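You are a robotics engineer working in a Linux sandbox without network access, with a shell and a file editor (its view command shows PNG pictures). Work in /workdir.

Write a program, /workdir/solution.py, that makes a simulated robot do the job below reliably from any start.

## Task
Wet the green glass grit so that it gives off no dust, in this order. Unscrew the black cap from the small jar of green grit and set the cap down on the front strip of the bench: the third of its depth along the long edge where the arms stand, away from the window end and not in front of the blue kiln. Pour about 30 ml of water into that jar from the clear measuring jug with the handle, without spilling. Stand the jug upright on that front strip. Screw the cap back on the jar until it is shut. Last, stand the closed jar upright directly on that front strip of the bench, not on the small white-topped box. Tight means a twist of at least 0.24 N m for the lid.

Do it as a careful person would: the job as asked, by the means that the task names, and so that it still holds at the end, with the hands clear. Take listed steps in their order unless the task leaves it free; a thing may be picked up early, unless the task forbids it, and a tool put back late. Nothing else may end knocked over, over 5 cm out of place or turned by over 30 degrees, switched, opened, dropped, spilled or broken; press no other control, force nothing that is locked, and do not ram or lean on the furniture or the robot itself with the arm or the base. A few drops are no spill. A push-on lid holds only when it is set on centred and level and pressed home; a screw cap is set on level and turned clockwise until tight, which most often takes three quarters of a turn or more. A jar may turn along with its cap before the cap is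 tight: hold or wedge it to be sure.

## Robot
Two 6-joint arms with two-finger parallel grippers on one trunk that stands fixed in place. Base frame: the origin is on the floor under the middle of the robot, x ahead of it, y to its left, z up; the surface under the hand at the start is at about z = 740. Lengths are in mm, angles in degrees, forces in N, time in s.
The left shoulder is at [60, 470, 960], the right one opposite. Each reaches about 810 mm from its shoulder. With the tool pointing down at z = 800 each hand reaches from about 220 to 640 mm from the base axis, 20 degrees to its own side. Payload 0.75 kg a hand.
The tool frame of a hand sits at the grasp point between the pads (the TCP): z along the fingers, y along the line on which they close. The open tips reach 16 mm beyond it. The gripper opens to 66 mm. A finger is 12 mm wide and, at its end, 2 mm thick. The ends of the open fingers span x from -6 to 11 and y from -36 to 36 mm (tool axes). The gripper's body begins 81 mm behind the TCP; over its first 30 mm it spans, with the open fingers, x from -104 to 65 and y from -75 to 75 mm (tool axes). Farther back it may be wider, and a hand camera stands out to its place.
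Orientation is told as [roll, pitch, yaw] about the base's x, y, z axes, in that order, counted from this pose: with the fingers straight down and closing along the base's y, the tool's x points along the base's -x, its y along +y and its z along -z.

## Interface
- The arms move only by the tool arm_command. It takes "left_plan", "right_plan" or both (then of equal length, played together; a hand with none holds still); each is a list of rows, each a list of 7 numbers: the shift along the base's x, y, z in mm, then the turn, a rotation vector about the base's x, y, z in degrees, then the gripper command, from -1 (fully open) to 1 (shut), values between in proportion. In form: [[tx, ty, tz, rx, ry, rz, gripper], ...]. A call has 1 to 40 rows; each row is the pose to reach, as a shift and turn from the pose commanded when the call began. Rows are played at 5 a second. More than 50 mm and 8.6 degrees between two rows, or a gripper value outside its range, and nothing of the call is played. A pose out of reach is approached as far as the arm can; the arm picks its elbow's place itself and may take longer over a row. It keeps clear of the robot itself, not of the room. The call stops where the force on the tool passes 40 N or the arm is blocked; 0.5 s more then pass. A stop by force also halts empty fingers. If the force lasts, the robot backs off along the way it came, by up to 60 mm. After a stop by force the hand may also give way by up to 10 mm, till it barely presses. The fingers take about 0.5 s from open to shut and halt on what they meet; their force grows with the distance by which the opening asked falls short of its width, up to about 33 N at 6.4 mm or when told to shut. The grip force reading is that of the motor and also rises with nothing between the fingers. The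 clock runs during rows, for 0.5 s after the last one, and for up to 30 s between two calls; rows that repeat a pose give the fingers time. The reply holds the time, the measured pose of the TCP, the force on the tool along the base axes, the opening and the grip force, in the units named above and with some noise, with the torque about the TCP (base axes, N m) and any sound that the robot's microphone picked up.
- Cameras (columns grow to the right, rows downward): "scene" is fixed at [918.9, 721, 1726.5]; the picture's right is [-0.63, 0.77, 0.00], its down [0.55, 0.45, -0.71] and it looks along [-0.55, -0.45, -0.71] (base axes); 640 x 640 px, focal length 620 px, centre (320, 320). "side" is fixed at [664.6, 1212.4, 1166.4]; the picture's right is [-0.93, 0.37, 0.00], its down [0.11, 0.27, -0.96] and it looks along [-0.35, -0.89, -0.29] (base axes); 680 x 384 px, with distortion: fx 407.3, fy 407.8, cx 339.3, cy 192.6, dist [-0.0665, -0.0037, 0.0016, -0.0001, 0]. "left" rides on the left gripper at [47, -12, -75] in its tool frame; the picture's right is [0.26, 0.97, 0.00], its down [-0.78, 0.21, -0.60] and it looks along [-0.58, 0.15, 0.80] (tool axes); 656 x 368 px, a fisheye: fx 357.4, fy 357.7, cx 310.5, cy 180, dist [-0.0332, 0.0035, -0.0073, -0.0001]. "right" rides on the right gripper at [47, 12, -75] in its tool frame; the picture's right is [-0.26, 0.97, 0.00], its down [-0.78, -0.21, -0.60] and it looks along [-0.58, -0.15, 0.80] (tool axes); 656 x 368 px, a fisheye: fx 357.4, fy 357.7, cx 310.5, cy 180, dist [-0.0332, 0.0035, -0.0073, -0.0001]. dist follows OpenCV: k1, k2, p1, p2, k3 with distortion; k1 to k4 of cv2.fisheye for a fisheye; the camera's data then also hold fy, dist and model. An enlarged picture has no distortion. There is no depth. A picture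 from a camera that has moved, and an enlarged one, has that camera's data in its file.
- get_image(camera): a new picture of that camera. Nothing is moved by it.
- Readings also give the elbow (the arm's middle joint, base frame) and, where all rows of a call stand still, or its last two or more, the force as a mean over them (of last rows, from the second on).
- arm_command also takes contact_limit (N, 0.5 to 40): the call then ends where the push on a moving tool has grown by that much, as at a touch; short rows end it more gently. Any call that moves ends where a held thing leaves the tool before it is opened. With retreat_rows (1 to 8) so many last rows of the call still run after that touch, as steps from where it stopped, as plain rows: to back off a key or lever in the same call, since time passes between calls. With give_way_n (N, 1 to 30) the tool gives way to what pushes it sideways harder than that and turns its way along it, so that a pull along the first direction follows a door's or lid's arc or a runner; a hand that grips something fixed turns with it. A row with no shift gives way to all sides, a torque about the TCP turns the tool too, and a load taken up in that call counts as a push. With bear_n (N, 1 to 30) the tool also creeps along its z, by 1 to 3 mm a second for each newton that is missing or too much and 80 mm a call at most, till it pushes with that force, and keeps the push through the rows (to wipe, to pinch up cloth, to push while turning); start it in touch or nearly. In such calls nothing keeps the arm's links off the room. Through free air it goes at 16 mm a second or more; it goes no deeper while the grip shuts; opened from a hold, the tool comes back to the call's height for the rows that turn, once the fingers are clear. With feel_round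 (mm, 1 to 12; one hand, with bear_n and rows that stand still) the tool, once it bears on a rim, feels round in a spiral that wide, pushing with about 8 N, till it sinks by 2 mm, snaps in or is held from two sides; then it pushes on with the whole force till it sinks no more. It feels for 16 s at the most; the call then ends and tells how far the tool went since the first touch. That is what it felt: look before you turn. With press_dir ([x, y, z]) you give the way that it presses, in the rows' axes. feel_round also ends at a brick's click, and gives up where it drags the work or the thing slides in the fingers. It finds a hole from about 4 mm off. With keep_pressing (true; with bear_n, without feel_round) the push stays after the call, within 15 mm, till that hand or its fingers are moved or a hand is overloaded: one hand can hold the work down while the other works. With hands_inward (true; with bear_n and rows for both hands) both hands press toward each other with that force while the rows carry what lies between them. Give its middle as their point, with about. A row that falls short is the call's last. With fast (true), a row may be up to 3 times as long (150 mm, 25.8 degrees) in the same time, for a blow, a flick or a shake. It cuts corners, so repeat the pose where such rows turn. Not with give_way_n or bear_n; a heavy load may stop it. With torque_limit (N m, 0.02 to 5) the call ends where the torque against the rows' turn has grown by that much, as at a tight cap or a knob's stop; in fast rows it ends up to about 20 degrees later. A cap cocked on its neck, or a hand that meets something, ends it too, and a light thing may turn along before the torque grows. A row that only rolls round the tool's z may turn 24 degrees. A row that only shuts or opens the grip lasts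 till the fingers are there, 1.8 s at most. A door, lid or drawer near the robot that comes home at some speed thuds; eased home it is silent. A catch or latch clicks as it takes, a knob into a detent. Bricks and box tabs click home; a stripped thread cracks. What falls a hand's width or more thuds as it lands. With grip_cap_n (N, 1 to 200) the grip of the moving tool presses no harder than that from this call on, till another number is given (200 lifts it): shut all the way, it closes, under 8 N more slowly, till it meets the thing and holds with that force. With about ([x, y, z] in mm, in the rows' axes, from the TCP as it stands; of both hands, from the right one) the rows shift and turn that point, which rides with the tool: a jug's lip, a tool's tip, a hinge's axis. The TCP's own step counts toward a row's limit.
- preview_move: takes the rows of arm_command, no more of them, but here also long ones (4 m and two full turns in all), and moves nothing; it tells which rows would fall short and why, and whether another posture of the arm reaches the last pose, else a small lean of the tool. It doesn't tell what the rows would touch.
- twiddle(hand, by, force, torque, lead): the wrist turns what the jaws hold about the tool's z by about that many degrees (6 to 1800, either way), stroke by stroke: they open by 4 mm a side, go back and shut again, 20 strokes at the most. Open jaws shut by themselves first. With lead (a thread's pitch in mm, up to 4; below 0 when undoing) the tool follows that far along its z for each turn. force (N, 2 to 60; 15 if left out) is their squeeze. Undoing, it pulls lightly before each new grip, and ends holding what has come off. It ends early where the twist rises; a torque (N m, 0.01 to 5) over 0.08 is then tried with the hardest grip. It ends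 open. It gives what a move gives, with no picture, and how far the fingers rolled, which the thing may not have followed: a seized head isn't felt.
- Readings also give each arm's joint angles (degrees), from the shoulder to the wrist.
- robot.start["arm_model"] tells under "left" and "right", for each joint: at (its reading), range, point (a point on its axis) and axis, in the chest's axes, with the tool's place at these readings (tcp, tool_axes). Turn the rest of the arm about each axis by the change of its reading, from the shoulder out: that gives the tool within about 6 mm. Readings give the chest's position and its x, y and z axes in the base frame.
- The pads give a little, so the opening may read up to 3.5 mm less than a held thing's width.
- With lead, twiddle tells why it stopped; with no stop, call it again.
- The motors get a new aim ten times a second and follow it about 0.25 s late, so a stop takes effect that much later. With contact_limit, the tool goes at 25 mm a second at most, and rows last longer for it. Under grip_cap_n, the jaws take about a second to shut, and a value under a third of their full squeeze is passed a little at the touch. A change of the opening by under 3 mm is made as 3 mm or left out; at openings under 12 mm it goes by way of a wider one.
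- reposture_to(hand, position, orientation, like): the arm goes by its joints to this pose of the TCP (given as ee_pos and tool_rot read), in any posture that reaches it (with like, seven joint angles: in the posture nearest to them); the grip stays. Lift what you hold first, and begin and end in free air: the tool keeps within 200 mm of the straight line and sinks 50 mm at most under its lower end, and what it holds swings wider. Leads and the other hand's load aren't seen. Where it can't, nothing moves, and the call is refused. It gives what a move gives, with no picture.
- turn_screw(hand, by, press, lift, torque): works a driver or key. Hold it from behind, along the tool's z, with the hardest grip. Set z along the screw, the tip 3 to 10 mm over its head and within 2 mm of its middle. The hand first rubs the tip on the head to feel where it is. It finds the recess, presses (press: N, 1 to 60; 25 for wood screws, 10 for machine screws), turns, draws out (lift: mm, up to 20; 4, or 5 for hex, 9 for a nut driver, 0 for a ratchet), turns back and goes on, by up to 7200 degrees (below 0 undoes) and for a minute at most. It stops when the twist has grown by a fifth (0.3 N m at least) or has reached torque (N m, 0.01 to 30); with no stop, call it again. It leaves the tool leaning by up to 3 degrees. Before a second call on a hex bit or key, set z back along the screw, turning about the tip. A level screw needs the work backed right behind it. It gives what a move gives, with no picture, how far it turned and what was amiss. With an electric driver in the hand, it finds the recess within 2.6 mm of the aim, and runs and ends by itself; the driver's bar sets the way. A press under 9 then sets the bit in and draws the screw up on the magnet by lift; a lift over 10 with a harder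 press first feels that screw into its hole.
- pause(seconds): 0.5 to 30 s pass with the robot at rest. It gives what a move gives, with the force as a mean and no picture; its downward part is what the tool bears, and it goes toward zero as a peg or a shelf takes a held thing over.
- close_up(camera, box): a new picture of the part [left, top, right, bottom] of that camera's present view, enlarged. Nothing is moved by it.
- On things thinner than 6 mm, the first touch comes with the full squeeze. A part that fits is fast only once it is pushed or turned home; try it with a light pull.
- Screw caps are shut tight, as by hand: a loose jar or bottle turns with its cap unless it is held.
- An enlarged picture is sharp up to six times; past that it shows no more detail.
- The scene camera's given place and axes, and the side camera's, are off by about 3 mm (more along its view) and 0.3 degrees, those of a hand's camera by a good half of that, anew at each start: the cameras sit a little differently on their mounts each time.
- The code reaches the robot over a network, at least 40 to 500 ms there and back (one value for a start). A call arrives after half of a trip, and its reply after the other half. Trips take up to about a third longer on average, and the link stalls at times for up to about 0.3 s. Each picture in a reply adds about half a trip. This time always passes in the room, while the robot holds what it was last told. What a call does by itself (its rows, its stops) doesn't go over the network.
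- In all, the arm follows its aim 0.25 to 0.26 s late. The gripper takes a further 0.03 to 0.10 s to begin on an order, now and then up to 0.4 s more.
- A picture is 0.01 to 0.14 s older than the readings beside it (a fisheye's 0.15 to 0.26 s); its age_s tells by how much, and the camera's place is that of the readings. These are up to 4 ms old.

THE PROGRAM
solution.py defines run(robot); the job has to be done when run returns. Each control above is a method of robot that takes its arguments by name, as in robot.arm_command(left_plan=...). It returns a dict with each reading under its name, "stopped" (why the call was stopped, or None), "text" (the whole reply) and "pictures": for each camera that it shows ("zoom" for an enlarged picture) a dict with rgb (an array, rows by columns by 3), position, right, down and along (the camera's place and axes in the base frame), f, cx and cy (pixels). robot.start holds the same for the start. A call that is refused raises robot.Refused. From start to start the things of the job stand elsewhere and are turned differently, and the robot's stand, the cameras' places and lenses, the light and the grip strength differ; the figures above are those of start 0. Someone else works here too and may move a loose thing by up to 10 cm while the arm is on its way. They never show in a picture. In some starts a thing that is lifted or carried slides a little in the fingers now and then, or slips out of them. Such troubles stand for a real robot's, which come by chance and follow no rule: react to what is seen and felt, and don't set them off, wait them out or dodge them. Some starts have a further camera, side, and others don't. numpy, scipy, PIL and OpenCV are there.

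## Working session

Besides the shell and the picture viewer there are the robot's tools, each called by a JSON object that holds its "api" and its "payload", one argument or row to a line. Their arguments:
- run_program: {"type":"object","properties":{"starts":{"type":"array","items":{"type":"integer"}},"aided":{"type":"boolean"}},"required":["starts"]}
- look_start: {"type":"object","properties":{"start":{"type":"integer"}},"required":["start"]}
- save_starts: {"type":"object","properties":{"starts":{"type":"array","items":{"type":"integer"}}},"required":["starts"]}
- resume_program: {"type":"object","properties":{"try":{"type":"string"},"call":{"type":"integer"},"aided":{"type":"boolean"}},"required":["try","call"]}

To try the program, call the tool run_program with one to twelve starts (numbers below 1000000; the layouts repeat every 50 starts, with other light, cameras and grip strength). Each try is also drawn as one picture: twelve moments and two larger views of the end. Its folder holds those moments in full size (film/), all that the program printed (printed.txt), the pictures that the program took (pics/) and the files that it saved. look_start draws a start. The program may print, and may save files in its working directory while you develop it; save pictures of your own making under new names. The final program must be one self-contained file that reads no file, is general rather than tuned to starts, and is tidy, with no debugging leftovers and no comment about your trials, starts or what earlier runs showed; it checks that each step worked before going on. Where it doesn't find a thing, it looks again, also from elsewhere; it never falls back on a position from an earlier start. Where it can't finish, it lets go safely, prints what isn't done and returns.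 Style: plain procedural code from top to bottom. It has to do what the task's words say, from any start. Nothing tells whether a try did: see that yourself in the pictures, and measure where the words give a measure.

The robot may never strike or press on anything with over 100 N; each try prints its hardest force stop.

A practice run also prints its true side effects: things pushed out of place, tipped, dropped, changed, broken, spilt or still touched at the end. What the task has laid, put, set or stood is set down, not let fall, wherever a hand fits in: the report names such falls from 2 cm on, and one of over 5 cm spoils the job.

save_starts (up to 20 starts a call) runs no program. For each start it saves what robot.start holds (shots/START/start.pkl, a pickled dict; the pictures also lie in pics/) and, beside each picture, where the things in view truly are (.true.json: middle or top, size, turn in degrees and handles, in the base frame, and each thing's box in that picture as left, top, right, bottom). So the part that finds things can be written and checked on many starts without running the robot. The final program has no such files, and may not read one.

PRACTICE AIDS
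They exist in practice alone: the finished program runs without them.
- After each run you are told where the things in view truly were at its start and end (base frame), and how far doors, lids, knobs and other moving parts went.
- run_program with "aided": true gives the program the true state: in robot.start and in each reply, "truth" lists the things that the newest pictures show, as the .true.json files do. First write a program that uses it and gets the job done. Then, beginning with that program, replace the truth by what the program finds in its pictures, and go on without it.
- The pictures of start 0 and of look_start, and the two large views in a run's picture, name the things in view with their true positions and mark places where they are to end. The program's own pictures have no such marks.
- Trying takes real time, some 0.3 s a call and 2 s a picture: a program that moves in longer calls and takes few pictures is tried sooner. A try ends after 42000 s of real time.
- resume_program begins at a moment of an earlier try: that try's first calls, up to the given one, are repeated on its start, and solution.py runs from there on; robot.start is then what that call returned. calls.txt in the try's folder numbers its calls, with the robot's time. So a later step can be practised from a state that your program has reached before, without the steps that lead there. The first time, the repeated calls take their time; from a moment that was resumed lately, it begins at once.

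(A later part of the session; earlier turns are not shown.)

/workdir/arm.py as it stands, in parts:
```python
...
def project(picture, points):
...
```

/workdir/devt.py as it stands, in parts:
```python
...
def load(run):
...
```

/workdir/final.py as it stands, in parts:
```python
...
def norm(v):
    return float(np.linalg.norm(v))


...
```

```bash
cd /workdir; d=runs/045_start1003; grep -n "CHECKPOINT" $d/out.txt; awk '/CHECKPOINT brought/,/^131 /' $d/out.txt | cut -c1-230; grep -h ">>" runs/0[34]*/out.txt | sed 's/[0-9.-]\+/N/g' | sort | uniq -c | sort -rn | cut -c1-260 | head -30
```

```text
6:CHECKPOINT survey 5 real 9
34:CHECKPOINT ready_jug 25 real 59
129:CHECKPOINT open_jar 71 real 225
147:CHECKPOINT jug 90 real 262
156:CHECKPOINT brought 94 real 281
210:CHECKPOINT poured 122 real 1199
211:CHECKPOINT wet_grit 122 real 1199
CHECKPOINT brought 94 real 281
 95 175.8 r reposture<watch        [ 328.8 -318.1  973.8] q [ 23.1 -18.4 128.9  13.2  49.1 -38.4] F [12.4, 3.4, 2.4] [-0.05, 0.43, 0.07] o 65.8
   frame [ 2.1 -2.2 -3. ] [ 1.1 -3.3 -1.6] 0.75
 97 179.1 r reposture<watch        [ 491.6 -356.   855.2] q [  -4.4   48.1   76.    49.7   94.8 -136.2] F [-18.5, 2.7, 5.4] [-0.35, -0.24, -0.24] o 65.8
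   frame [ 1.  -2.3  1.9] [-0.   0.3  1.4] 0.61
   jug [-7.9  5.9  8.6] [-0.5  1.7  1.7] 0.47 [0.39, 0.54]
 99 183.1 l aim_spout<fill_jar     [ 521.2  -95.7 1006.1] q [  59.4   49.7   55.9   81.6  -38.1 -121.3] F [-15.3, 23.8, 0.0] [0.08, -0.29, 0.3] o 3.5
         true  jug [493, -107, 926, 56, 55]
   arm miss [-0.   0.2 -0.3 -0.1  0.2 -0.3]
100 184.5 l aim_spout<fill_jar     [ 521.9  -96.9 1006.1] q [  59.4   50.2   55.3   81.5  -38.1 -121.8] F [-14.6, 25.1, 1.1] [0.08, -0.13, -0.14] o 3.5
   arm miss [-0.  -0.3  0.3  0.   0.2  0.2]
101 185.8 l aim_spout<fill_jar     [ 521.5  -97.8 1003.7] q [  59.3   50.2   55.6   81.   -37.5 -121.1] F [10.6, -21.1, -7.1] [0.01, -0.1, 0.38] o 3.5
         true  jug [493, -108, 923, 56, 55]
   arm miss [ 0.1 -0.3 -0.   0.5 -0.4 -0.5]
102 187.1 l aim_spout<fill_jar     [ 522.1  -96.7 1004.6] q [  59.3   50.1   55.3   82.   -37.8 -122.3] F [-2.9, 7.1, -8.8] [0.05, -0.08, -0.41] o 3.5
   arm miss [ 0.1 -0.2  0.3 -0.5 -0.1  0.7]
103 189.6 l aim_spout<fill_jar     [521.8 -93.8 996.5] q [  59.4   50.1   55.5   85.8  -37.9 -124.8] F [5.8, -11.5, -5.4] [0.06, -0.17, 0.01] o 3.5
         true  jug [491, -104, 917, 53, 55]
   frame [ 1.1 -1.9  1.5] [0.2 0.3 1.1] 0.61
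   jug [ 0.6 -0.7 -0.6] [-0.2 -0.3 -0. ] 0.56 [0.56]
106 194.7 l dash<pour              [521.5 -93.9 995.7] q [  59.4   50.    55.5   86.6  -37.7 -126.6] F [0.9, -0.1, -5.5] [0.05, -0.08, -0.41] o 3.5
         true  jug [490, -102, 916, 52, 56]
   alike 1.0
   DASH tilt 63.0 now [ 0.9 -1.1  2.8 56. ] level 2.4 ml 0.0
   frame [ 1.2 -2.   1.6] [0.3 0.3 1.2] 0.61
   jug [ 0.9 -2.7 -0.2] [-0.8 -0.2  1.3] 0.52 [0.52]
109 200.9 l dash<pour              [ 518.6 -101.5 1002.6] q [  59.4   49.9   55.5   82.8  -35.9 -127.1] F [-8.6, 15.6, -4.1] [0.01, -0.11, -0.39] o 3.5
         true  jug [491, -105, 921, 51, 59]
   alike 1.0
   DASH tilt 66.23 now [-0.4 -0.4  2.4 59.2] level 2.4 ml 0.0
   frame [ 1.  -2.2  1.9] [0.  0.3 1.5] 0.61
   jug [ 3.8 -4.8  0.8] [-2.2 -2.8  2.5] 0.47 [0.47]
112 207.1 l dash<pour              [ 515.  -111.1 1012.4] q [  59.4   49.9   55.2   77.2  -33.9 -125.9] F [5.5, -8.2, -5.4] [0.08, -0.04, -0.39] o 3.5
         true  jug [493, -111, 929, 51, 62]
   alike 1.0
   DASH tilt 69.46 now [-0.5 -2.5  5.2 62.2] level 2.4 ml 0.0
   frame [ 1.2 -2.3  1.7] [0.1 0.3 1.3] 0.6
   jug [-0.9 -4.1 -0.9] [-0.5  0.4 -0.7] 0.53 [0.53]
115 213.4 l dash<pour              [ 513.  -115.8 1016.8] q [  59.4   49.9   55.2   74.   -32.8 -126.7] F [7.9, -11.7, -4.3] [0.1, -0.02, -0.43] o 3.5
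         true  jug [495, -112, 933, 50, 66]
   alike 0.96
   DASH tilt 72.7 now [ 1.2  0.6  3.2 65.7] level 14.8 ml 12.4
   frame [-0.4  2.4  2. ] [0.4 0.5 2.3] 0.56
   jug [-0.4 -5.4 -0.8] [-1.3  0.  -0.3] 0.52 [0.51]
118 219.4 l dash<pour              [ 510.3 -120.7 1018.9] q [  59.3   49.8   55.4   71.   -31.5 -126. ] F [2.7, -4.2, -1.8] [0.09, 0.07, -0.39] o 3.5
         true  jug [495, -114, 934, 49, 67]
   alike 0.9
   DASH tilt 74.3 now [ 0.2  0.8  1.9 67.5] level 22.8 ml 21.1
   frame [ 0.7 -1.6  1.6] [-0.   0.2  1.3] 0.53
   jug [-1. -4. -0.] [-0.7  1.3 -0.4] 0.52 [0.52]
121 225.2 l dash<pour              [ 509.5 -121.8 1023.6] q [  59.4   49.8   55.1   69.9  -31.7 -125.5] F [4.6, -4.8, -2.5] [0.11, -0.02, -0.39] o 3.5
         true  jug [495, -115, 939, 51, 68]
   alike 0.91
   DASH tilt 74.94 now [ 1.3 -0.7  5.7 67.9] level 26.4 ml 28.4
CHECKPOINT poured 122 real 1199
CHECKPOINT wet_grit 122 real 1199
123 230.3 l back_off<return_jug    [ 521.4  -97.4 1009.8] q [  59.4   49.8   55.5   80.8  -37.8 -121.2] F [-4.9, 6.0, -3.4] [0.02, -0.07, 0.37] o 3.5
         true  jug [494, -108, 929, 57, 55]
124 233.5 l return_jug<stand_jug   [ 539.2  -90.5 1008.2] q [ 53.8  47.   63.1  50.6 -26.6 -84.6] F [18.0, -23.8, -10.6] [-0.13, -0.25, 0.28] o 3.5
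         true  jug [506, -108, 932, 50, 46]
125 237.1 l return_jug<stand_jug   [ 553.5  -67.1 1012.5] q [ 49.8  43.7  68.1  34.8 -23.8 -24.4] F [9.0, -10.9, -5.6] [0.03, -0.5, 0.18] o 3.5
         true  jug [493, -118, 985, 51, 1]
126 241.7 l travel<return_jug      [514.9 304.9 981.1] q [ 20.4   9.8 136.    6.1 -53.4   0.3] F [8.4, -1.5, -5.9] [0.26, 0.15, -0.1] o 2.6
         true  jug [469, 236, 951, 73, 6]
TROUBLE stand_jug the handle slipped out of the left hand
While standing the jug on the front strip: the handle slipped out of the left hand.
127 244.1 r move<withdraw          [ 516.8 -408.   889.1] q [  -9.7   51.1   63.1   48.4  105.6 -131.2] F [-4.6, 1.6, 1.2] [0.1, -0.03, -0.06] o 65.8
128 245.6 l fingers<withdraw       [514.8 305.5 981. ] q [ 20.3   9.7 136.1   6.  -53.5   0.7] F [5.4, -1.1, -5.4] [0.18, 0.15, 0.01] o 35.7
         true  jug [488, 274, 908, 73, 48]
129 246.8 r move<rise              [ 517.3 -407.5  929.7] q [  -9.7   47.9   61.3   50.2  109.2 -126.2] F [-0.6, 0.9, -7.8] [-0.31, -0.31, -0.28] o 65.8
         true  jug [489, 273, 908, 75, 48]
130 249.3 r reposture<go           [ 332.1 -329.  1040.9] q [ 27.9  -8.2 102.9  -0.9  85.9  -3.2] F [13.2, 6.3, 5.3] [-0.09, 0.45, 0.02] o 65.8
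         true  jug [488, 274, 908, 73, 48]
131 252.9 l reposture<go           [ 329.9  330.  1037. ] q [ 27.2  -9.2 105.2   2.6  84.1   5.2] F [-0.3, -0.5, -9.8] [-0.06, -0.35, 0.05] o 35.7
    273    >> ['stopped in row N (right hand): the torque grew by the amount asked; the commanded pose is now the measured one']
    253    >> ["stopped in row N (right hand): the force on the tool changed by as much as was asked; the commanded pose now lies on the row's line, as far along as the tool got"]
    191    >> ["stopped in row N (left hand): the force on the tool changed by as much as was asked; the commanded pose now lies on the row's line, as far along as the tool got"]
    113    >> ["left hand out of reach, approached as far as the arm can: row N (row N: the arm would meet the robot's body; short by N mm and N degrees)"]
      2    >> ['stopped in row N (right hand): the held thing left the tool; the commanded pose is now the measured one']
      2    >> ['stopped in row N (right hand): the force on the tool passed its limit at N N (the readings are from after the stop); the commanded pose is now the measured one']
      1    >> ['stopped in row N (right hand): the force on the tool passed its limit at N N (the readings are from after the stop) (hand on the other arm); the commanded pose is now the measured one']
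      1    >> ["left hand out of reach, approached as far as the arm can: row N (row N: the arm can't take that pose from this posture; short by N mm and N degrees)"]
```

```bash
cd /workdir; d=runs/045_start1003; sed -n 129,156p $d/out.txt | cut -c1-230; grep -h -B3 -A3 "held thing left" runs/0*/out.txt | cut -c1-230; echo; for d in runs/045*; do echo $d; grep -E "l .*(grip<take_jug|bring_jug|return_jug|set_down|lower)" $d/out.txt | awk '{print $NF}' | tr '\n' ' '; echo; done
```

```text
CHECKPOINT open_jar 71 real 225
 72 133.2 r move<rise              [ 436.6 -363.8  939. ] q [  16.5   10.3  100.3   -1.7   68.6 -144.4] F [0.2, -0.9, -9.2] [0.22, -0.37, -0.03] o 65.8
 73 134.6 r reposture<watch        [ 492.1 -351.7  986.2] q [   6.4   23.3   74.9   20.6   89.4 -114.4] F [-19.8, -1.5, -4.3] [-0.1, -0.45, -0.11] o 65.8
   box [-3.7 -3.  -1.  -0.7  0.4  0.5] [24 14 17 24]
 75 137.4 l move<rise              [ 385.2 -151.7  994.9] q [ 66.5  38.8  70.1 101.1 -18.7  91.3] F [0.4, 0.4, -8.1] [-0.09, 0.01, -0.34] o 66.1
 76 140.4 l reposture<go           [ 361.   285.6 1053.5] q [31.  -0.6 92.6  2.9 87.5  5.5] F [14.4, -9.5, 4.3] [-0.24, -0.25, 0.05] o 66.1
   examine left jug [478.2 214.7 743.4] [ 0.9 -2.1  3.4] 71 0.68
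   examine right jar [ 423.9 -202.1  804.8] [-0.8 -0.8 -2.5] 0 0.81
 82 144.6 l fingers<gape           [ 360.2  287.8 1053.4] q [31.  -0.8 92.7  2.5 87.7  5.5] F [9.4, -5.6, -0.5] [-0.25, -0.29, 0.02] o 36.0
 83 148.3 l reposture<go           [457.1 321.1 982.6] q [ 21.7   0.  147.8   7.4 -53.5   1.7] F [3.8, -1.4, 8.4] [0.11, 0.38, -0.1] o 36.0
   examine right jug [486.1 223.2 739.5] [ 7.9  8.5 -0.5] 71 0.61
 85 151.7 l move<take_jug          [467.7 318.4 835.4] q [ 21.3  38.1 142.2   5.9 -85.7   4.5] F [-4.8, 2.3, 2.6] [0.03, 0.19, -0.06] o 36.0
 86 153.1 l move<take_jug          [469.8 318.8 838.8] q [ 21.1  37.8 142.    5.7 -85.8   4.2] F [-4.3, 0.1, -5.1] [-0.02, -0.12, 0.08] o 36.0
   examine right jug [486.2 221.1 740.1] [8.  6.4 0.1] 71 0.58
 88 156.2 l move<take_jug          [513.3 304.  841.9] q [ 20.5  38.2 133.2   5.1 -77.9   3.9] F [-5.9, 3.2, 3.3] [0.04, 0.15, 0.02] o 36.0
 89 158.1 l fingers<grip           [513.9 304.2 842.2] q [ 20.4  38.2 133.1   5.2 -77.9   4.2] F [-3.4, 2.1, 2.3] [-0.06, 0.28, -0.02] o 8.4
 90 160.1 l move<shift             [513.9 303.9 862.8] q [ 20.5  33.3 134.4   5.2 -73.8   2.8] F [8.9, -3.1, -20.2] [0.11, -0.43, -0.06] o 8.1
         true  jug [488, 228, 828, 71, 3]
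CHECKPOINT jug 90 real 262
 91 162.3 l move<shift             [510.7 305.4 989.5] q [ 20.5   6.3 136.1   6.2 -47.8   1. ] F [-1.3, 0.7, -17.2] [0.14, -0.47, -0.07] o 8.1
         true  jug [484, 229, 954, 71, 4]
 92 166.8 l travel<bring_jug       [ 551.1  -55.5 1005.9] q [ 49.3  41.6  71.6  35.1 -22.6 -22.6] F [-8.1, 7.0, -2.3] [0.03, -0.33, 0.15] o 4.9
         true  jug [495, -112, 979, 51, 1]
 93 170.2 l bring_jug<wet_grit     [ 532.1  -76.5 1013.7] q [ 54.   43.2  68.1  53.3 -27.5 -83.7] F [-13.4, 19.6, 1.1] [0.23, 0.09, -0.34] o 4.9
         true  jug [502, -100, 938, 51, 43]
 94 173.8 l bring_jug<wet_grit     [ 513.9  -87.9 1018.5] q [  60.1   47.2   59.    80.4  -40.3 -118.8] F [-10.1, 19.3, -3.0] [0.0, -0.02, -0.11] o 3.5
         true  jug [486, -102, 938, 59, 54]
CHECKPOINT brought 94 real 281
 26  65.2 r move [ 383.6 -156.   896.6] err [ -4.1  -1.2 -18.1] [-2.8 -0.1 -1.3] q [  44.9   24.2   88.3   -1.3   68.6 -171.8] F [-2.6, -2.2, -15.0] [0.79, -0.25, 0.02] o 36.6
      true lid ([370.0, -167.0, 887.0], 36.0, 10, [876.0, 899.0], '')      true green frit jar ([369.0, -161.0, 853.0], -92.0, 10, [811.0, 894.0], '')
  miss 15.133954455723895
   >> arm_command stopped in row 2 (right hand): the held thing left the tool; the commanded pose is now the measured one ['stopped in row 2 (right hand): the held thing left the tool; the commanded pose is now the measured one']
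 28  67.0 r move [ 386.2 -150.5  941.9] err [-1.5  4.3  2.3] [-1.7 -2.1 -2.9] q [  45.4   21.1   84.1   -1.9   73.9 -169.8] F [2.3, 2.8, 2.4] [-0.33, 0.18, -0.05] o 0.0
      true lid ([375.0, -165.0, 890.0], 36.0, 10, [878.0, 901.0], '')      true green frit jar ([374.0, -159.0, 855.0], -92.0, 10, [814.0, 897.0], '')
  miss 56.60128888429116
--
         true  jar [381, -95, 843, -79, 2]  lid [382, -96, 880, -78, 2]
 81 163.8 r roll<unscrew           [387.8 -86.9 897.9] q [  51.8   34.6   70.8  -10.9   77.1 -125.4] F [2.9, 4.8, 2.4] [-0.34, 0.27, -0.07] o 0.0
          left [ 375.5 -103.8  846.3] [-0.9, 3.5, -0.6] 46.3
   >> ['stopped in row 12 (right hand): the held thing left the tool; the commanded pose is now the measured one']
         true  jar [367, -96, 843, -60, 3]  lid [365, -96, 880, -85, 3]
TROUBLE open_jar the jar slipped out of the right hand
 82 165.7 r fingers<withdraw       [387.8 -87.  897.8] q [  51.8   34.6   70.8  -10.9   77.1 -125.4] F [2.8, 4.4, 1.7] [-0.31, 0.27, -0.09] o 65.9
--
         true  jar [371, -93, 843, -52, 1]  lid [372, -93, 879, -77, 1]
143 297.7 r roll<unscrew           [376.7 -83.7 897.5] q [  53.    33.8   72.2  -10.9   76.7 -123.6] F [3.2, 4.7, 2.3] [-0.35, 0.28, -0.08] o 0.0
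          left [362.2 -98.7 845.7] [-1.2, 2.6, -0.1] 46.3
   >> ['stopped in row 12 (right hand): the held thing left the tool; the commanded pose is now the measured one']
         true  jar [355, -92, 844, -29, 2]  lid [354, -92, 880, -86, 2]
TROUBLE open_jar the jar slipped out of the right hand
144 299.6 r fingers<withdraw       [376.8 -83.8 897.4] q [  53.    33.8   72.3  -10.9   76.6 -123.6] F [3.1, 4.0, 0.9] [-0.25, 0.23, -0.06] o 65.9
--
         true  lid [327, -103, 877, 7, 1]
127 223.4 r roll<screw_down        [ 319.  -102.6  898. ] q [ 52.3  24.8  86.    3.4  70.9 -95.6] F [4.4, 6.4, 3.8] [-0.1, 0.23, -0.07] o 0.0
          left [ 309.3 -105.6  845.1] [-1.8, -0.9, 1.0] 49.1
   >> ['stopped in row 6 (right hand): the held thing left the tool; the commanded pose is now the measured one']
         true  jar [321, -104, 844, -90, 7]  lid [322, -107, 878, 6, 7]
TROUBLE shut_jar the jar slipped out of the right hand
128 225.0 r fingers<withdraw       [ 319.2 -103.8  897.3] q [ 52.3  24.8  86.2   3.2  70.9 -95.6] F [1.1, 2.3, 2.4] [-0.31, 0.08, 0.04] o 66.0
--
         true  jar [334, -185, 844, -92, 3]
CHECKPOINT shut_jar 359 real 953
360 611.2 r move<shift             [ 347.7 -180.7  925.5] q [  44.2   11.8  101.7    3.8   66.3 -122.5] F [-0.9, 1.5, -0.7] [-0.11, -0.09, 0.0] o 0.0
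   >> ['stopped in row 7 (right hand): the held thing left the tool; the commanded pose is now the measured one']
         true  jar [333, -189, 842, -90, 0]  lid [333, -189, 876, 160, 0]
TROUBLE stand_jar the jar slipped out of the right hand
361 612.9 r fingers<withdraw       [ 347.4 -180.9  925.6] q [  44.2   11.8  101.7    3.8   66.5 -122.5] F [-6.1, -5.9, -3.1] [0.3, -0.19, -0.02] o 65.9
--
227 376.4 l move<withdraw          [349.2 -39.1 870. ] q [ 68.1  36.6 103.7  32.8 -33.9 159.9] F [3.9, -11.1, -7.4] [0.03, 0.15, 0.02] o 65.5
CHECKPOINT shut_jar 227 real 2427
228 379.0 r move<shift             [389.1 -89.7 921.9] q [  52.1   34.    67.   -10.7   83.1 -126.2] F [5.0, 6.5, 3.5] [-0.25, 0.32, -0.05] o 0.0
   >> ['stopped in row 7 (right hand): the held thing left the tool; the commanded pose is now the measured one']
         true  jar [384, -104, 842, -92, 0]  lid [384, -104, 876, -12, 0]
TROUBLE stand_jar the jar slipped out of the right hand
229 380.6 r fingers<withdraw       [389.1 -89.9 921.8] q [  52.1   34.    67.1  -10.7   83.1 -126.2] F [5.5, 5.1, 2.9] [-0.23, 0.26, -0.03] o 65.8

runs/045_start1003
44.1 3.5 3.5 4.9 4.9 3.5 3.5 3.5 3.5 2.6 
runs/045_start304
44.0 2.5 2.5 5.2 5.2 5.2 4.2 4.2 4.2 3.5 3.5 3.5 
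runs/045_start317
44.0 3.0 3.0 5.5 5.5 5.5 5.5 5.5 5.5 5.5 5.5 5.5 
runs/045_start329
44.1 3.6 3.4 5.7 5.7 5.7 5.5 5.5 5.5 5.5 5.5 5.9 
runs/045_start331
44.0 3.7 3.7 5.7 5.7 5.7 5.6 5.6 5.6 5.6 5.6 5.9 
runs/045_start60
43.9 3.8 3.8 5.8 5.8 5.8 5.0 5.0 5.0 5.0 5.0 5.0 
```

```bash
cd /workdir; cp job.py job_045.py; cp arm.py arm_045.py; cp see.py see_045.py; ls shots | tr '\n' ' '
cat > t73.py <<'E'
import pickle,cv2,numpy as np,see,arm
ims=[]
for n in (304,416):
    st=pickle.load(open('shots/%d/start.pkl'%n,'rb'))
    p=st['pictures']['scene']
    uv=arm.project(p,np.array([380,-150,806.]))
    u,v=uv.astype(int)
    ims.append(cv2.resize(p['rgb'][v-80:v+80,u-80:u+80,::-1],(560,560),interpolation=cv2.INTER_CUBIC))
cv2.imwrite('view/a.png',np.hstack(ims))
E
python3 t73.py
```

```text
0 1 10 11 12 13 14 15 16 17 18 19 2 20 21 22 23 24 25 26 27 28 29 3 30 304 31 32 33 34 35 354 36 37 38 39 4 400 401 402 403 404 405 406 407 408 409 410 411 412 413 414 415 416 417 418 419 420 421 422 423 424 425 426 427 428 429 430 431 432 433 434 435 436 437 438 439 453 454 475 5 503 504 553 554 575 6 603 604 625 653 654 675 7 703 704 725 753 8 9 
```

View /workdir/view/a.png

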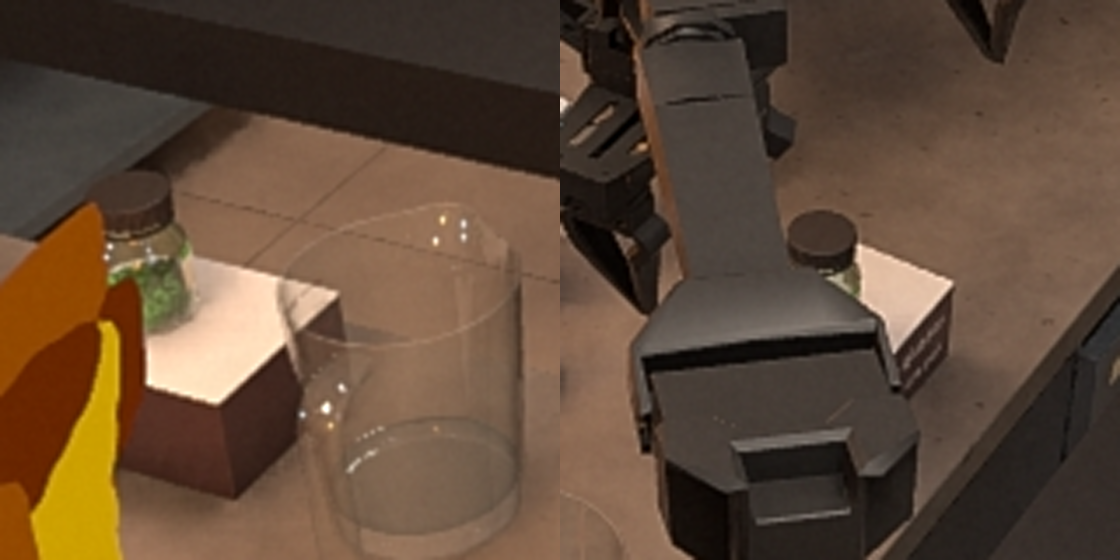

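```bash
cd /workdir; cat > t74.py <<'E'
import glob,re,numpy as np
first=[];later=[]
for f in sorted(glob.glob('runs/0[34]*/out.txt')):
    n=0
    for l in open(f):
        m=re.match(r'\s+box \[(.*?)\] \[(.*?)\]',l)
        if m:
            x=np.array(m.group(1).split(),float); g=np.array(m.group(2).split(),int)
            ok=g.min()>=7 and g.sum()>=50
            (first if n<2 else later).append((np.linalg.norm(x[:3]),np.linalg.norm(x[3:]),ok,f)); n+=1
for name,L in(('first',first),('later',later)):
    a=np.array([l[:3] for l in L],float); ok=a[:,2]>0
    print(name,len(L),'ok',ok.sum(),np.percentile(a[ok,0],[50,90,99,100]).round(1),np.percentile(a[ok,1],[50,90,99,100]).round(1))
    print([(round(l[0],1),l[3][5:-8]) for l in sorted(L,key=lambda l:-l[0]*l[2])[:8]])
E
python3 t74.py; sed -n 1,45p runs/045_start304/out.txt | cut -c1-200
```

```text
first 192 ok 192 [ 8.8 16.2 22.7 24.1] [ 3.5  5.2 10.8 11.1]
[(np.float64(24.1), '032_start2'), (np.float64(23.1), '045_start60'), (np.float64(22.7), '039_start214'), (np.float64(22.3), '034_start60'), (np.float64(22.0), '039_start214'), (np.float64(21.5), '034_start60'), (np.float64(20.9), '045_start60'), (np.float64(20.7), '034_start50')]
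later 408 ok 408 [ 1.5  6.5 10.2 14.1] [0.3 1.  2.2 5.7]
[(np.float64(14.1), '045_start304'), (np.float64(13.6), '045_start304'), (np.float64(12.7), '034_start62'), (np.float64(10.3), '045_start60'), (np.float64(10.3), '033_start28'), (np.float64(9.9), '034_start60'), (np.float64(9.6), '036_start78'), (np.float64(9.2), '030_start18')]
         true  jar [430, -200, 842, -90, 0]  lid [430, -200, 876, -90, 0]  jug [463, -17, 812, 9, 0]  box [430, -200, 773, -90, 0]
  4   2.7 r reposture<go           [ 341.7 -268.4 1045.4] q [35.7 -1.1 94.2 -0.1 88.9  0.4] F [12.8, 10.3, 6.0] [-0.19, 0.38, -0.02] o 66.0
   box [10.7 -4.5  3.5  1.4  0.8  0. ] [16 21 19 24]
  6   5.0 l reposture<go           [ 315.9   13.  1069. ] q [ 60.8  46.4  14.7  -0.1 118.2   0.2] F [-0.8, 1.7, 2.5] [0.16, 0.22, -0.02] o 66.0
   box [-6.1 -8.3  3.6 -1.9  2.2  2. ] [16 24 24 15]
CHECKPOINT survey 7 real 11
  8   7.8 l reposture<go           [ 341.6  180.1 1050.5] q [45.8  9.8 79.9 -3.2 93.3 -3.4] F [13.2, -15.2, 6.2] [0.18, 0.33, 0.08] o 66.0
   examine left jug [461.6 -21.2 743.6] [-1.6  2.4  3.6] 163 0.47
   rim [438.9  32.2 868. ] [546.1 264.6 868. ] -72.1231725135608 -88.86962023918754
 11  10.2 l fingers<gape           [ 341.4  180.8 1050.2] q [45.8  9.7 80.1 -3.3 93.2 -3.4] F [12.2, -12.6, 3.6] [-0.01, 0.12, 0.02] o 44.0
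 12  11.9 l reposture<go           [437.6  35.5 949.6] q [49.1 43.9 44.3 -3.2 86.  68.2] F [-20.4, 22.2, -6.0] [-0.01, 0.0, -0.04] o 44.0
 13  12.9 l move<turn_jug          [440.7  31.4 916.6] q [49.1 43.9 50.7 -3.1 77.9 68.9] F [9.9, -10.0, 5.2] [0.34, 0.12, -0.03] o 44.0
   examine left jug [448.6 -32.4 743. ] [-13.  -11.2   3. ] -98 0.44
   examine scene jug [444.1 -23.  735.1] [-17.5  -1.8  -4.9] 9 0.54
TROUBLE ready_jug the jug was not where it had been seen
While making room beside the jar: the jug was not where it had been seen.
 16  17.0 l move<withdraw          [434.7  38.4 969.8] q [49.1 43.2 41.6 -3.1 89.6 68.9] F [10.9, -11.4, 0.7] [0.03, 0.18, 0.01] o 44.0
 17  18.0 r reposture<go           [ 331.7 -327.6 1042.4] q [ 30.4  -9.8 105.   -1.5  86.9   2.7] F [12.3, 8.6, 6.3] [-0.13, 0.43, 0.0] o 66.0
 18  18.8 l move<rise              [ 433.9   39.  1009.1] q [49.1 43.9 32.8 -3.2 96.6 68.9] F [-21.6, 24.9, -10.6] [-0.17, -0.25, -0.02] o 44.0
 19  21.1 l reposture<go           [ 331.2  327.9 1042.3] q [ 27.5  -9.  104.1  -3.4  87.4  -3.3] F [13.0, -7.9, 6.0] [0.15, 0.31, 0.08] o 44.0
 20  22.1 l fingers<gape           [ 331.2  329.2 1042.3] q [ 27.3  -9.2 104.3  -3.4  87.3  -3.7] F [11.3, -6.3, 4.6] [0.29, 0.3, 0.01] o 66.0
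 21  24.1 l reposture<go           [ 372.7   89.1 1058.2] q [ 50.6  29.8  47.8  -3.3 104.   -3.5] F [-16.7, 20.8, -13.4] [-0.16, -0.07, -0.07] o 66.0
   examine left jug [453.8 -24.  744.8] [-7.8 -2.8  4.8] 12 0.59
   rim [407.8  11.3 868. ] [440.2 217.2 868. ] 74.75079751140134 61.70429212027261
 23  26.0 l fingers<gape           [ 373.2   87.9 1059. ] q [ 50.7  30.1  47.2  -3.2 104.2  -3.5] F [-10.9, 12.2, -5.8] [-0.01, -0.11, 0.01] o 44.0
 24  27.8 l reposture<go           [406.9  15.6 950.1] q [ 52.7  44.1  43.7  -3.3  87.6 -78.2] F [-18.1, 23.6, -5.6] [0.3, 0.23, 0.08] o 44.0
 25  28.8 l move<turn_jug          [409.4   9.7 919.7] q [ 52.8  44.1  49.7  -3.3  79.9 -78.5] F [7.2, -9.9, 5.5] [0.26, 0.2, 0.02] o 44.0
   examine left jug [445.3 -29.3 745.7] [-8.5 -5.2  5.7] -95 0.48
 27  34.6 l move<lower             [406.1  13.  853.4] q [ 52.9  46.8  57.4  -3.3  70.6 -78.3] F [1.9, -2.9, 0.8] [-0.07, 0.1, 0.03] o 44.0
   >> ["stopped in row 15 (left hand): the force on the tool changed by as much as was asked; the commanded pose now lies on the row's line, as far along as the tool got"]
 28  36.5 l fingers<grip           [406.   13.1 853.5] q [ 52.9  46.8  57.4  -3.4  70.6 -78.2] F [2.9, -2.2, 0.3] [-0.04, 0.08, 0.03] o 2.5
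         true  jug [466, -9, 814, 16, 2]
 29  38.5 l move<shift             [403.1  16.3 868.4] q [ 52.9  46.3  55.3  -3.3  74.9 -78.2] F [8.3, -10.2, -4.4] [0.4, 0.4, 0.02] o 2.5
         true  jug [463, -5, 827, 16, 0]
 30  42.2 l move<turn_jug          [448.8 273.5 906.7] q [  26.4   19.4   94.2   -2.7   66.2 -105. ] F [2.0, -0.3, -6.1] [-0.11, -0.17, 0.04] o 2.5
         true  jug [502, 254, 862, 16, 4]
 31  45.5 l turn_jug<ready_jug     [439.7 217.7 898.1] q [ 33.9  23.9  88.7  -4.2  68.  -35.4] F [-2.3, 1.6, -2.7] [-0.07, 0.3, 0.03] o 2.5
         true  jug [493, 263, 853, 77, 4]
 32  46.3 l move<set_down          [439.9 216.2 893.4] q [ 33.8  24.6  88.7  -3.7  67.6 -35.4] F [-3.0, 1.7, 1.8] [0.29, 0.37, -0.03] o 2.5
         true  jug [492, 261, 848, 78, 5]
 33  50.2 l move<lower             [442.5 217.5 860.4] q [ 33.2  27.1  91.4  -3.1  61.6 -36. ] F [-6.7, 2.4, -2.0] [-0.16, -0.36, -0.08] o 2.5
   >> ["stopped in row 13 (left hand): the force on the tool changed by as much as was asked; the commanded pose now lies on the row's line, as far along as the tool got"]
         true  jug [495, 263, 815, 78, 4]
 34  51.6 l fingers<withdraw       [442.7 218.  860.3] q [ 33.2  27.1  91.4  -3.3  61.6 -35.9] F [4.8, -1.7, 0.5] [0.15, 0.36, 0.05] o 43.8
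         true  jug [490, 261, 812, 78, 0]
```

```bash
cd /workdir; ls runs/*/log.stream | wc -l; ls runs/*/log.stream | tr '\n' ' '; for f in runs/0[34]*/out.txt; do awk -v f=$f '/true .*jug \[/ && !t {match($0,/jug \[[^]]*\]/); t=substr($0,RSTART,RLENGTH)} /CHECKPOINT survey/{s=1} s&&/examine left jug/&&n<4{n++; o=o" | "$(NF-1)" "$NF} /rim|CHECKPOINT ready/{if(s){print substr(f,6,14),t,o; exit}}' $f; done | cut -c1-150 | head -90
```

```text
6
runs/045_start1003/log.stream runs/045_start304/log.stream runs/045_start317/log.stream runs/045_start329/log.stream runs/045_start331/log.stream runs/045_start60/log.stream 030_start1/out jug [413, 212, 812, -5, 0]  | -4 0.64
030_start14/ou jug [422, 109, 812, -178, 0]  | -179 0.59
030_start16/ou jug [362, 244, 812, 152, 0]  | 153 0.7
030_start17/ou jug [288, 130, 812, 73, 0]  | 73 0.45
030_start18/ou jug [413, 114, 812, -119, 0]  | -118 0.7
030_start19/ou jug [374, 237, 812, 64, 0]  | 63 0.51
030_start20/ou jug [367, 46, 812, -64, 0]  | -64 0.64
030_start21/ou jug [422, 82, 812, -43, 0]  | -43 0.5
030_start22/ou jug [427, 234, 812, 136, 0]  | 136 0.56
030_start7/out jug [388, 182, 812, 4, 0]  | 4 0.5
031_start1/out jug [413, 212, 812, -5, 0]  | -4 0.63
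031_start22/ou jug [427, 234, 812, 136, 0]  | 136 0.58
031_start25/ou jug [459, 2, 812, -102, 0]  | -101 0.58
031_start29/ou jug [335, 60, 812, -107, 0]  | -105 0.68
031_start31/ou jug [318, 41, 812, -99, 0]  | -99 0.57
031_start4/out jug [463, -17, 812, 9, 0]  | 8 0.44
032_start2/out jug [416, 160, 812, 103, 0]  | 104 0.6
032_start25/ou jug [459, 2, 812, -102, 0]  | -101 0.59
032_start31/ou jug [318, 41, 812, -99, 0]  | -99 0.57
032_start4/out jug [463, -17, 812, 9, 0]  | 8 0.4
032_start5/out jug [340, 66, 812, 116, 0]  | 116 0.48
032_start8/out jug [419, 231, 812, -172, 0]  | -172 0.58
033_start23/ou jug [394, 127, 812, 121, 0]  | 121 0.67
033_start24/ou jug [371, 223, 812, -23, 0]  | -22 0.6
033_start26/ou jug [335, 214, 812, -129, 0]  | -129 0.54
033_start27/ou jug [381, 192, 812, -79, 0]  | -80 0.68
033_start28/ou jug [399, 134, 812, 1, 0]  | 1 0.63
033_start30/ou jug [421, 63, 812, -72, 0]  | -72 0.37
033_start32/ou jug [411, 117, 812, 38, 0]  | 38 0.45
033_start33/ou jug [301, 81, 812, -25, 0]  | 164 0.22 | 146 0.31 | 122 0.23 | 145 0.26
033_start35/ou jug [371, 130, 812, 105, 0]  | 105 0.63
033_start36/ou jug [321, 222, 812, -157, 0]  | -155 0.65
033_start37/ou jug [471, 234, 812, 54, 0]  | 53 0.59
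033_start39/ou jug [407, 88, 812, 1, 0]  | -85 0.33 | 166 0.23 | -77 0.33 | 155 0.3
034_start29/ou jug [335, 60, 812, -107, 0]  | -105 0.68
034_start33/ou jug [301, 81, 812, -25, 0]  | 156 0.23 | 146 0.3 | 121 0.24 | -84 0.25
034_start34/ou jug [433, 250, 812, 62, 0]  | 62 0.65
034_start36/ou jug [321, 222, 812, -157, 0]  | -155 0.66
034_start38/ou jug [438, 170, 812, -4, 0]  | -4 0.62
034_start50/ou jug [354, 216, 812, -63, 0]  | -64 0.6
034_start53/ou jug [468, 162, 812, 1, 0]  | -162 0.39
034_start56/ou jug [438, 218, 812, 86, 0]  | 86 0.51
034_start59/ou jug [433, 142, 812, -103, 0]  | -103 0.62
034_start60/ou jug [381, 150, 812, 134, 0]  | 133 0.65
034_start61/ou jug [370, 185, 812, 159, 0]  | 144 0.48
034_start62/ou jug [390, 233, 812, 154, 0]  | 154 0.62
035_start54/ou jug [463, -17, 812, 9, 0]  | 169 0.37
035_start61/ou jug [370, 185, 812, 159, 0]  | 144 0.5
035_start63/ou jug [357, 220, 812, 147, 0]  | 147 0.64
035_start65/ou jug [421, 56, 812, 174, 0]  | 173 0.59
035_start75/ou jug [459, 2, 812, -102, 0]  | -101 0.56
035_start81/ou jug [318, 41, 812, -98, 0]  | -98 0.43
035_start83/ou jug [301, 81, 812, -25, 0]  | 146 0.36 | 146 0.34 | 116 0.23 | -24 0.27
035_start85/ou jug [371, 130, 812, 105, 0]  | 105 0.66
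036_start64/ou jug [422, 109, 812, -178, 0]  | -179 0.61
036_start67/ou jug [288, 130, 812, 73, 0]  | 72 0.44
036_start70/ou jug [367, 46, 812, -64, 0]  | -63 0.48
036_start78/ou jug [399, 134, 812, 1, 0]  | 1 0.5
036_start81/ou jug [318, 41, 812, -98, 0]  | -98 0.42
036_start87/ou jug [471, 234, 812, 54, 0]  | 54 0.55
037_start103/o jug [468, 162, 812, 1, 0]  | -164 0.47
037_start104/o jug [463, -17, 812, 9, 0]  | 166 0.39
037_start107/o jug [388, 182, 812, 4, 0]  | 4 0.5
037_start111/o jug [370, 185, 812, 159, 0]  | 158 0.66
037_start112/o jug [390, 233, 812, 154, 0]  | 154 0.73
037_start113/o jug [357, 220, 812, 147, 0]  | 146 0.66
037_start115/o jug [421, 56, 812, 174, 0]  | 174 0.45
037_start117/o jug [288, 130, 812, 73, 0]  | 72 0.48
037_start120/o jug [367, 46, 812, -64, 0]  | -63 0.68
037_start124/o jug [371, 223, 812, -23, 0]  | -22 0.55
037_start125/o jug [459, 2, 812, -102, 0]  | -101 0.5
037_start131/o jug [318, 41, 812, -99, 0]  | -98 0.53
038_start104/o jug [463, -17, 812, 9, 0]  | 166 0.39
038_start107/o jug [388, 182, 812, 4, 0]  | 4 0.5
038_start112/o jug [390, 233, 812, 154, 0]  | 154 0.73
038_start64/ou jug [422, 109, 812, -178, 0]  | -179 0.6
038_start67/ou jug [288, 130, 812, 73, 0]  | 72 0.45
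038_start81/ou jug [318, 41, 812, -98, 0]  | -98 0.42
039_start200/o jug [354, 216, 812, -63, 0]  | -62 0.62
039_start202/o jug [416, 160, 812, 103, 0]  | 103 0.6
039_start205/o jug [341, 66, 812, 116, 0]  | 116 0.6
039_start206/o jug [438, 218, 812, 86, 0]  | 87 0.5
039_start208/o jug [419, 231, 812, -172, 0]  | -171 0.62
039_start209/o jug [433, 142, 812, -103, 0]  | -103 0.73
039_start210/o jug [381, 150, 812, 134, 0]  | 134 0.65
039_start214/o jug [422, 109, 812, -178, 0]  | -179 0.63
039_start216/o jug [362, 244, 812, 152, 0]  | 153 0.71
039_start218/o jug [413, 114, 812, -119, 0]  | -118 0.61
039_start219/o jug [375, 237, 812, 64, 0]  | 63 0.69
039_start221/o jug [422, 82, 812, -43, 0]  | 164 0.42
```

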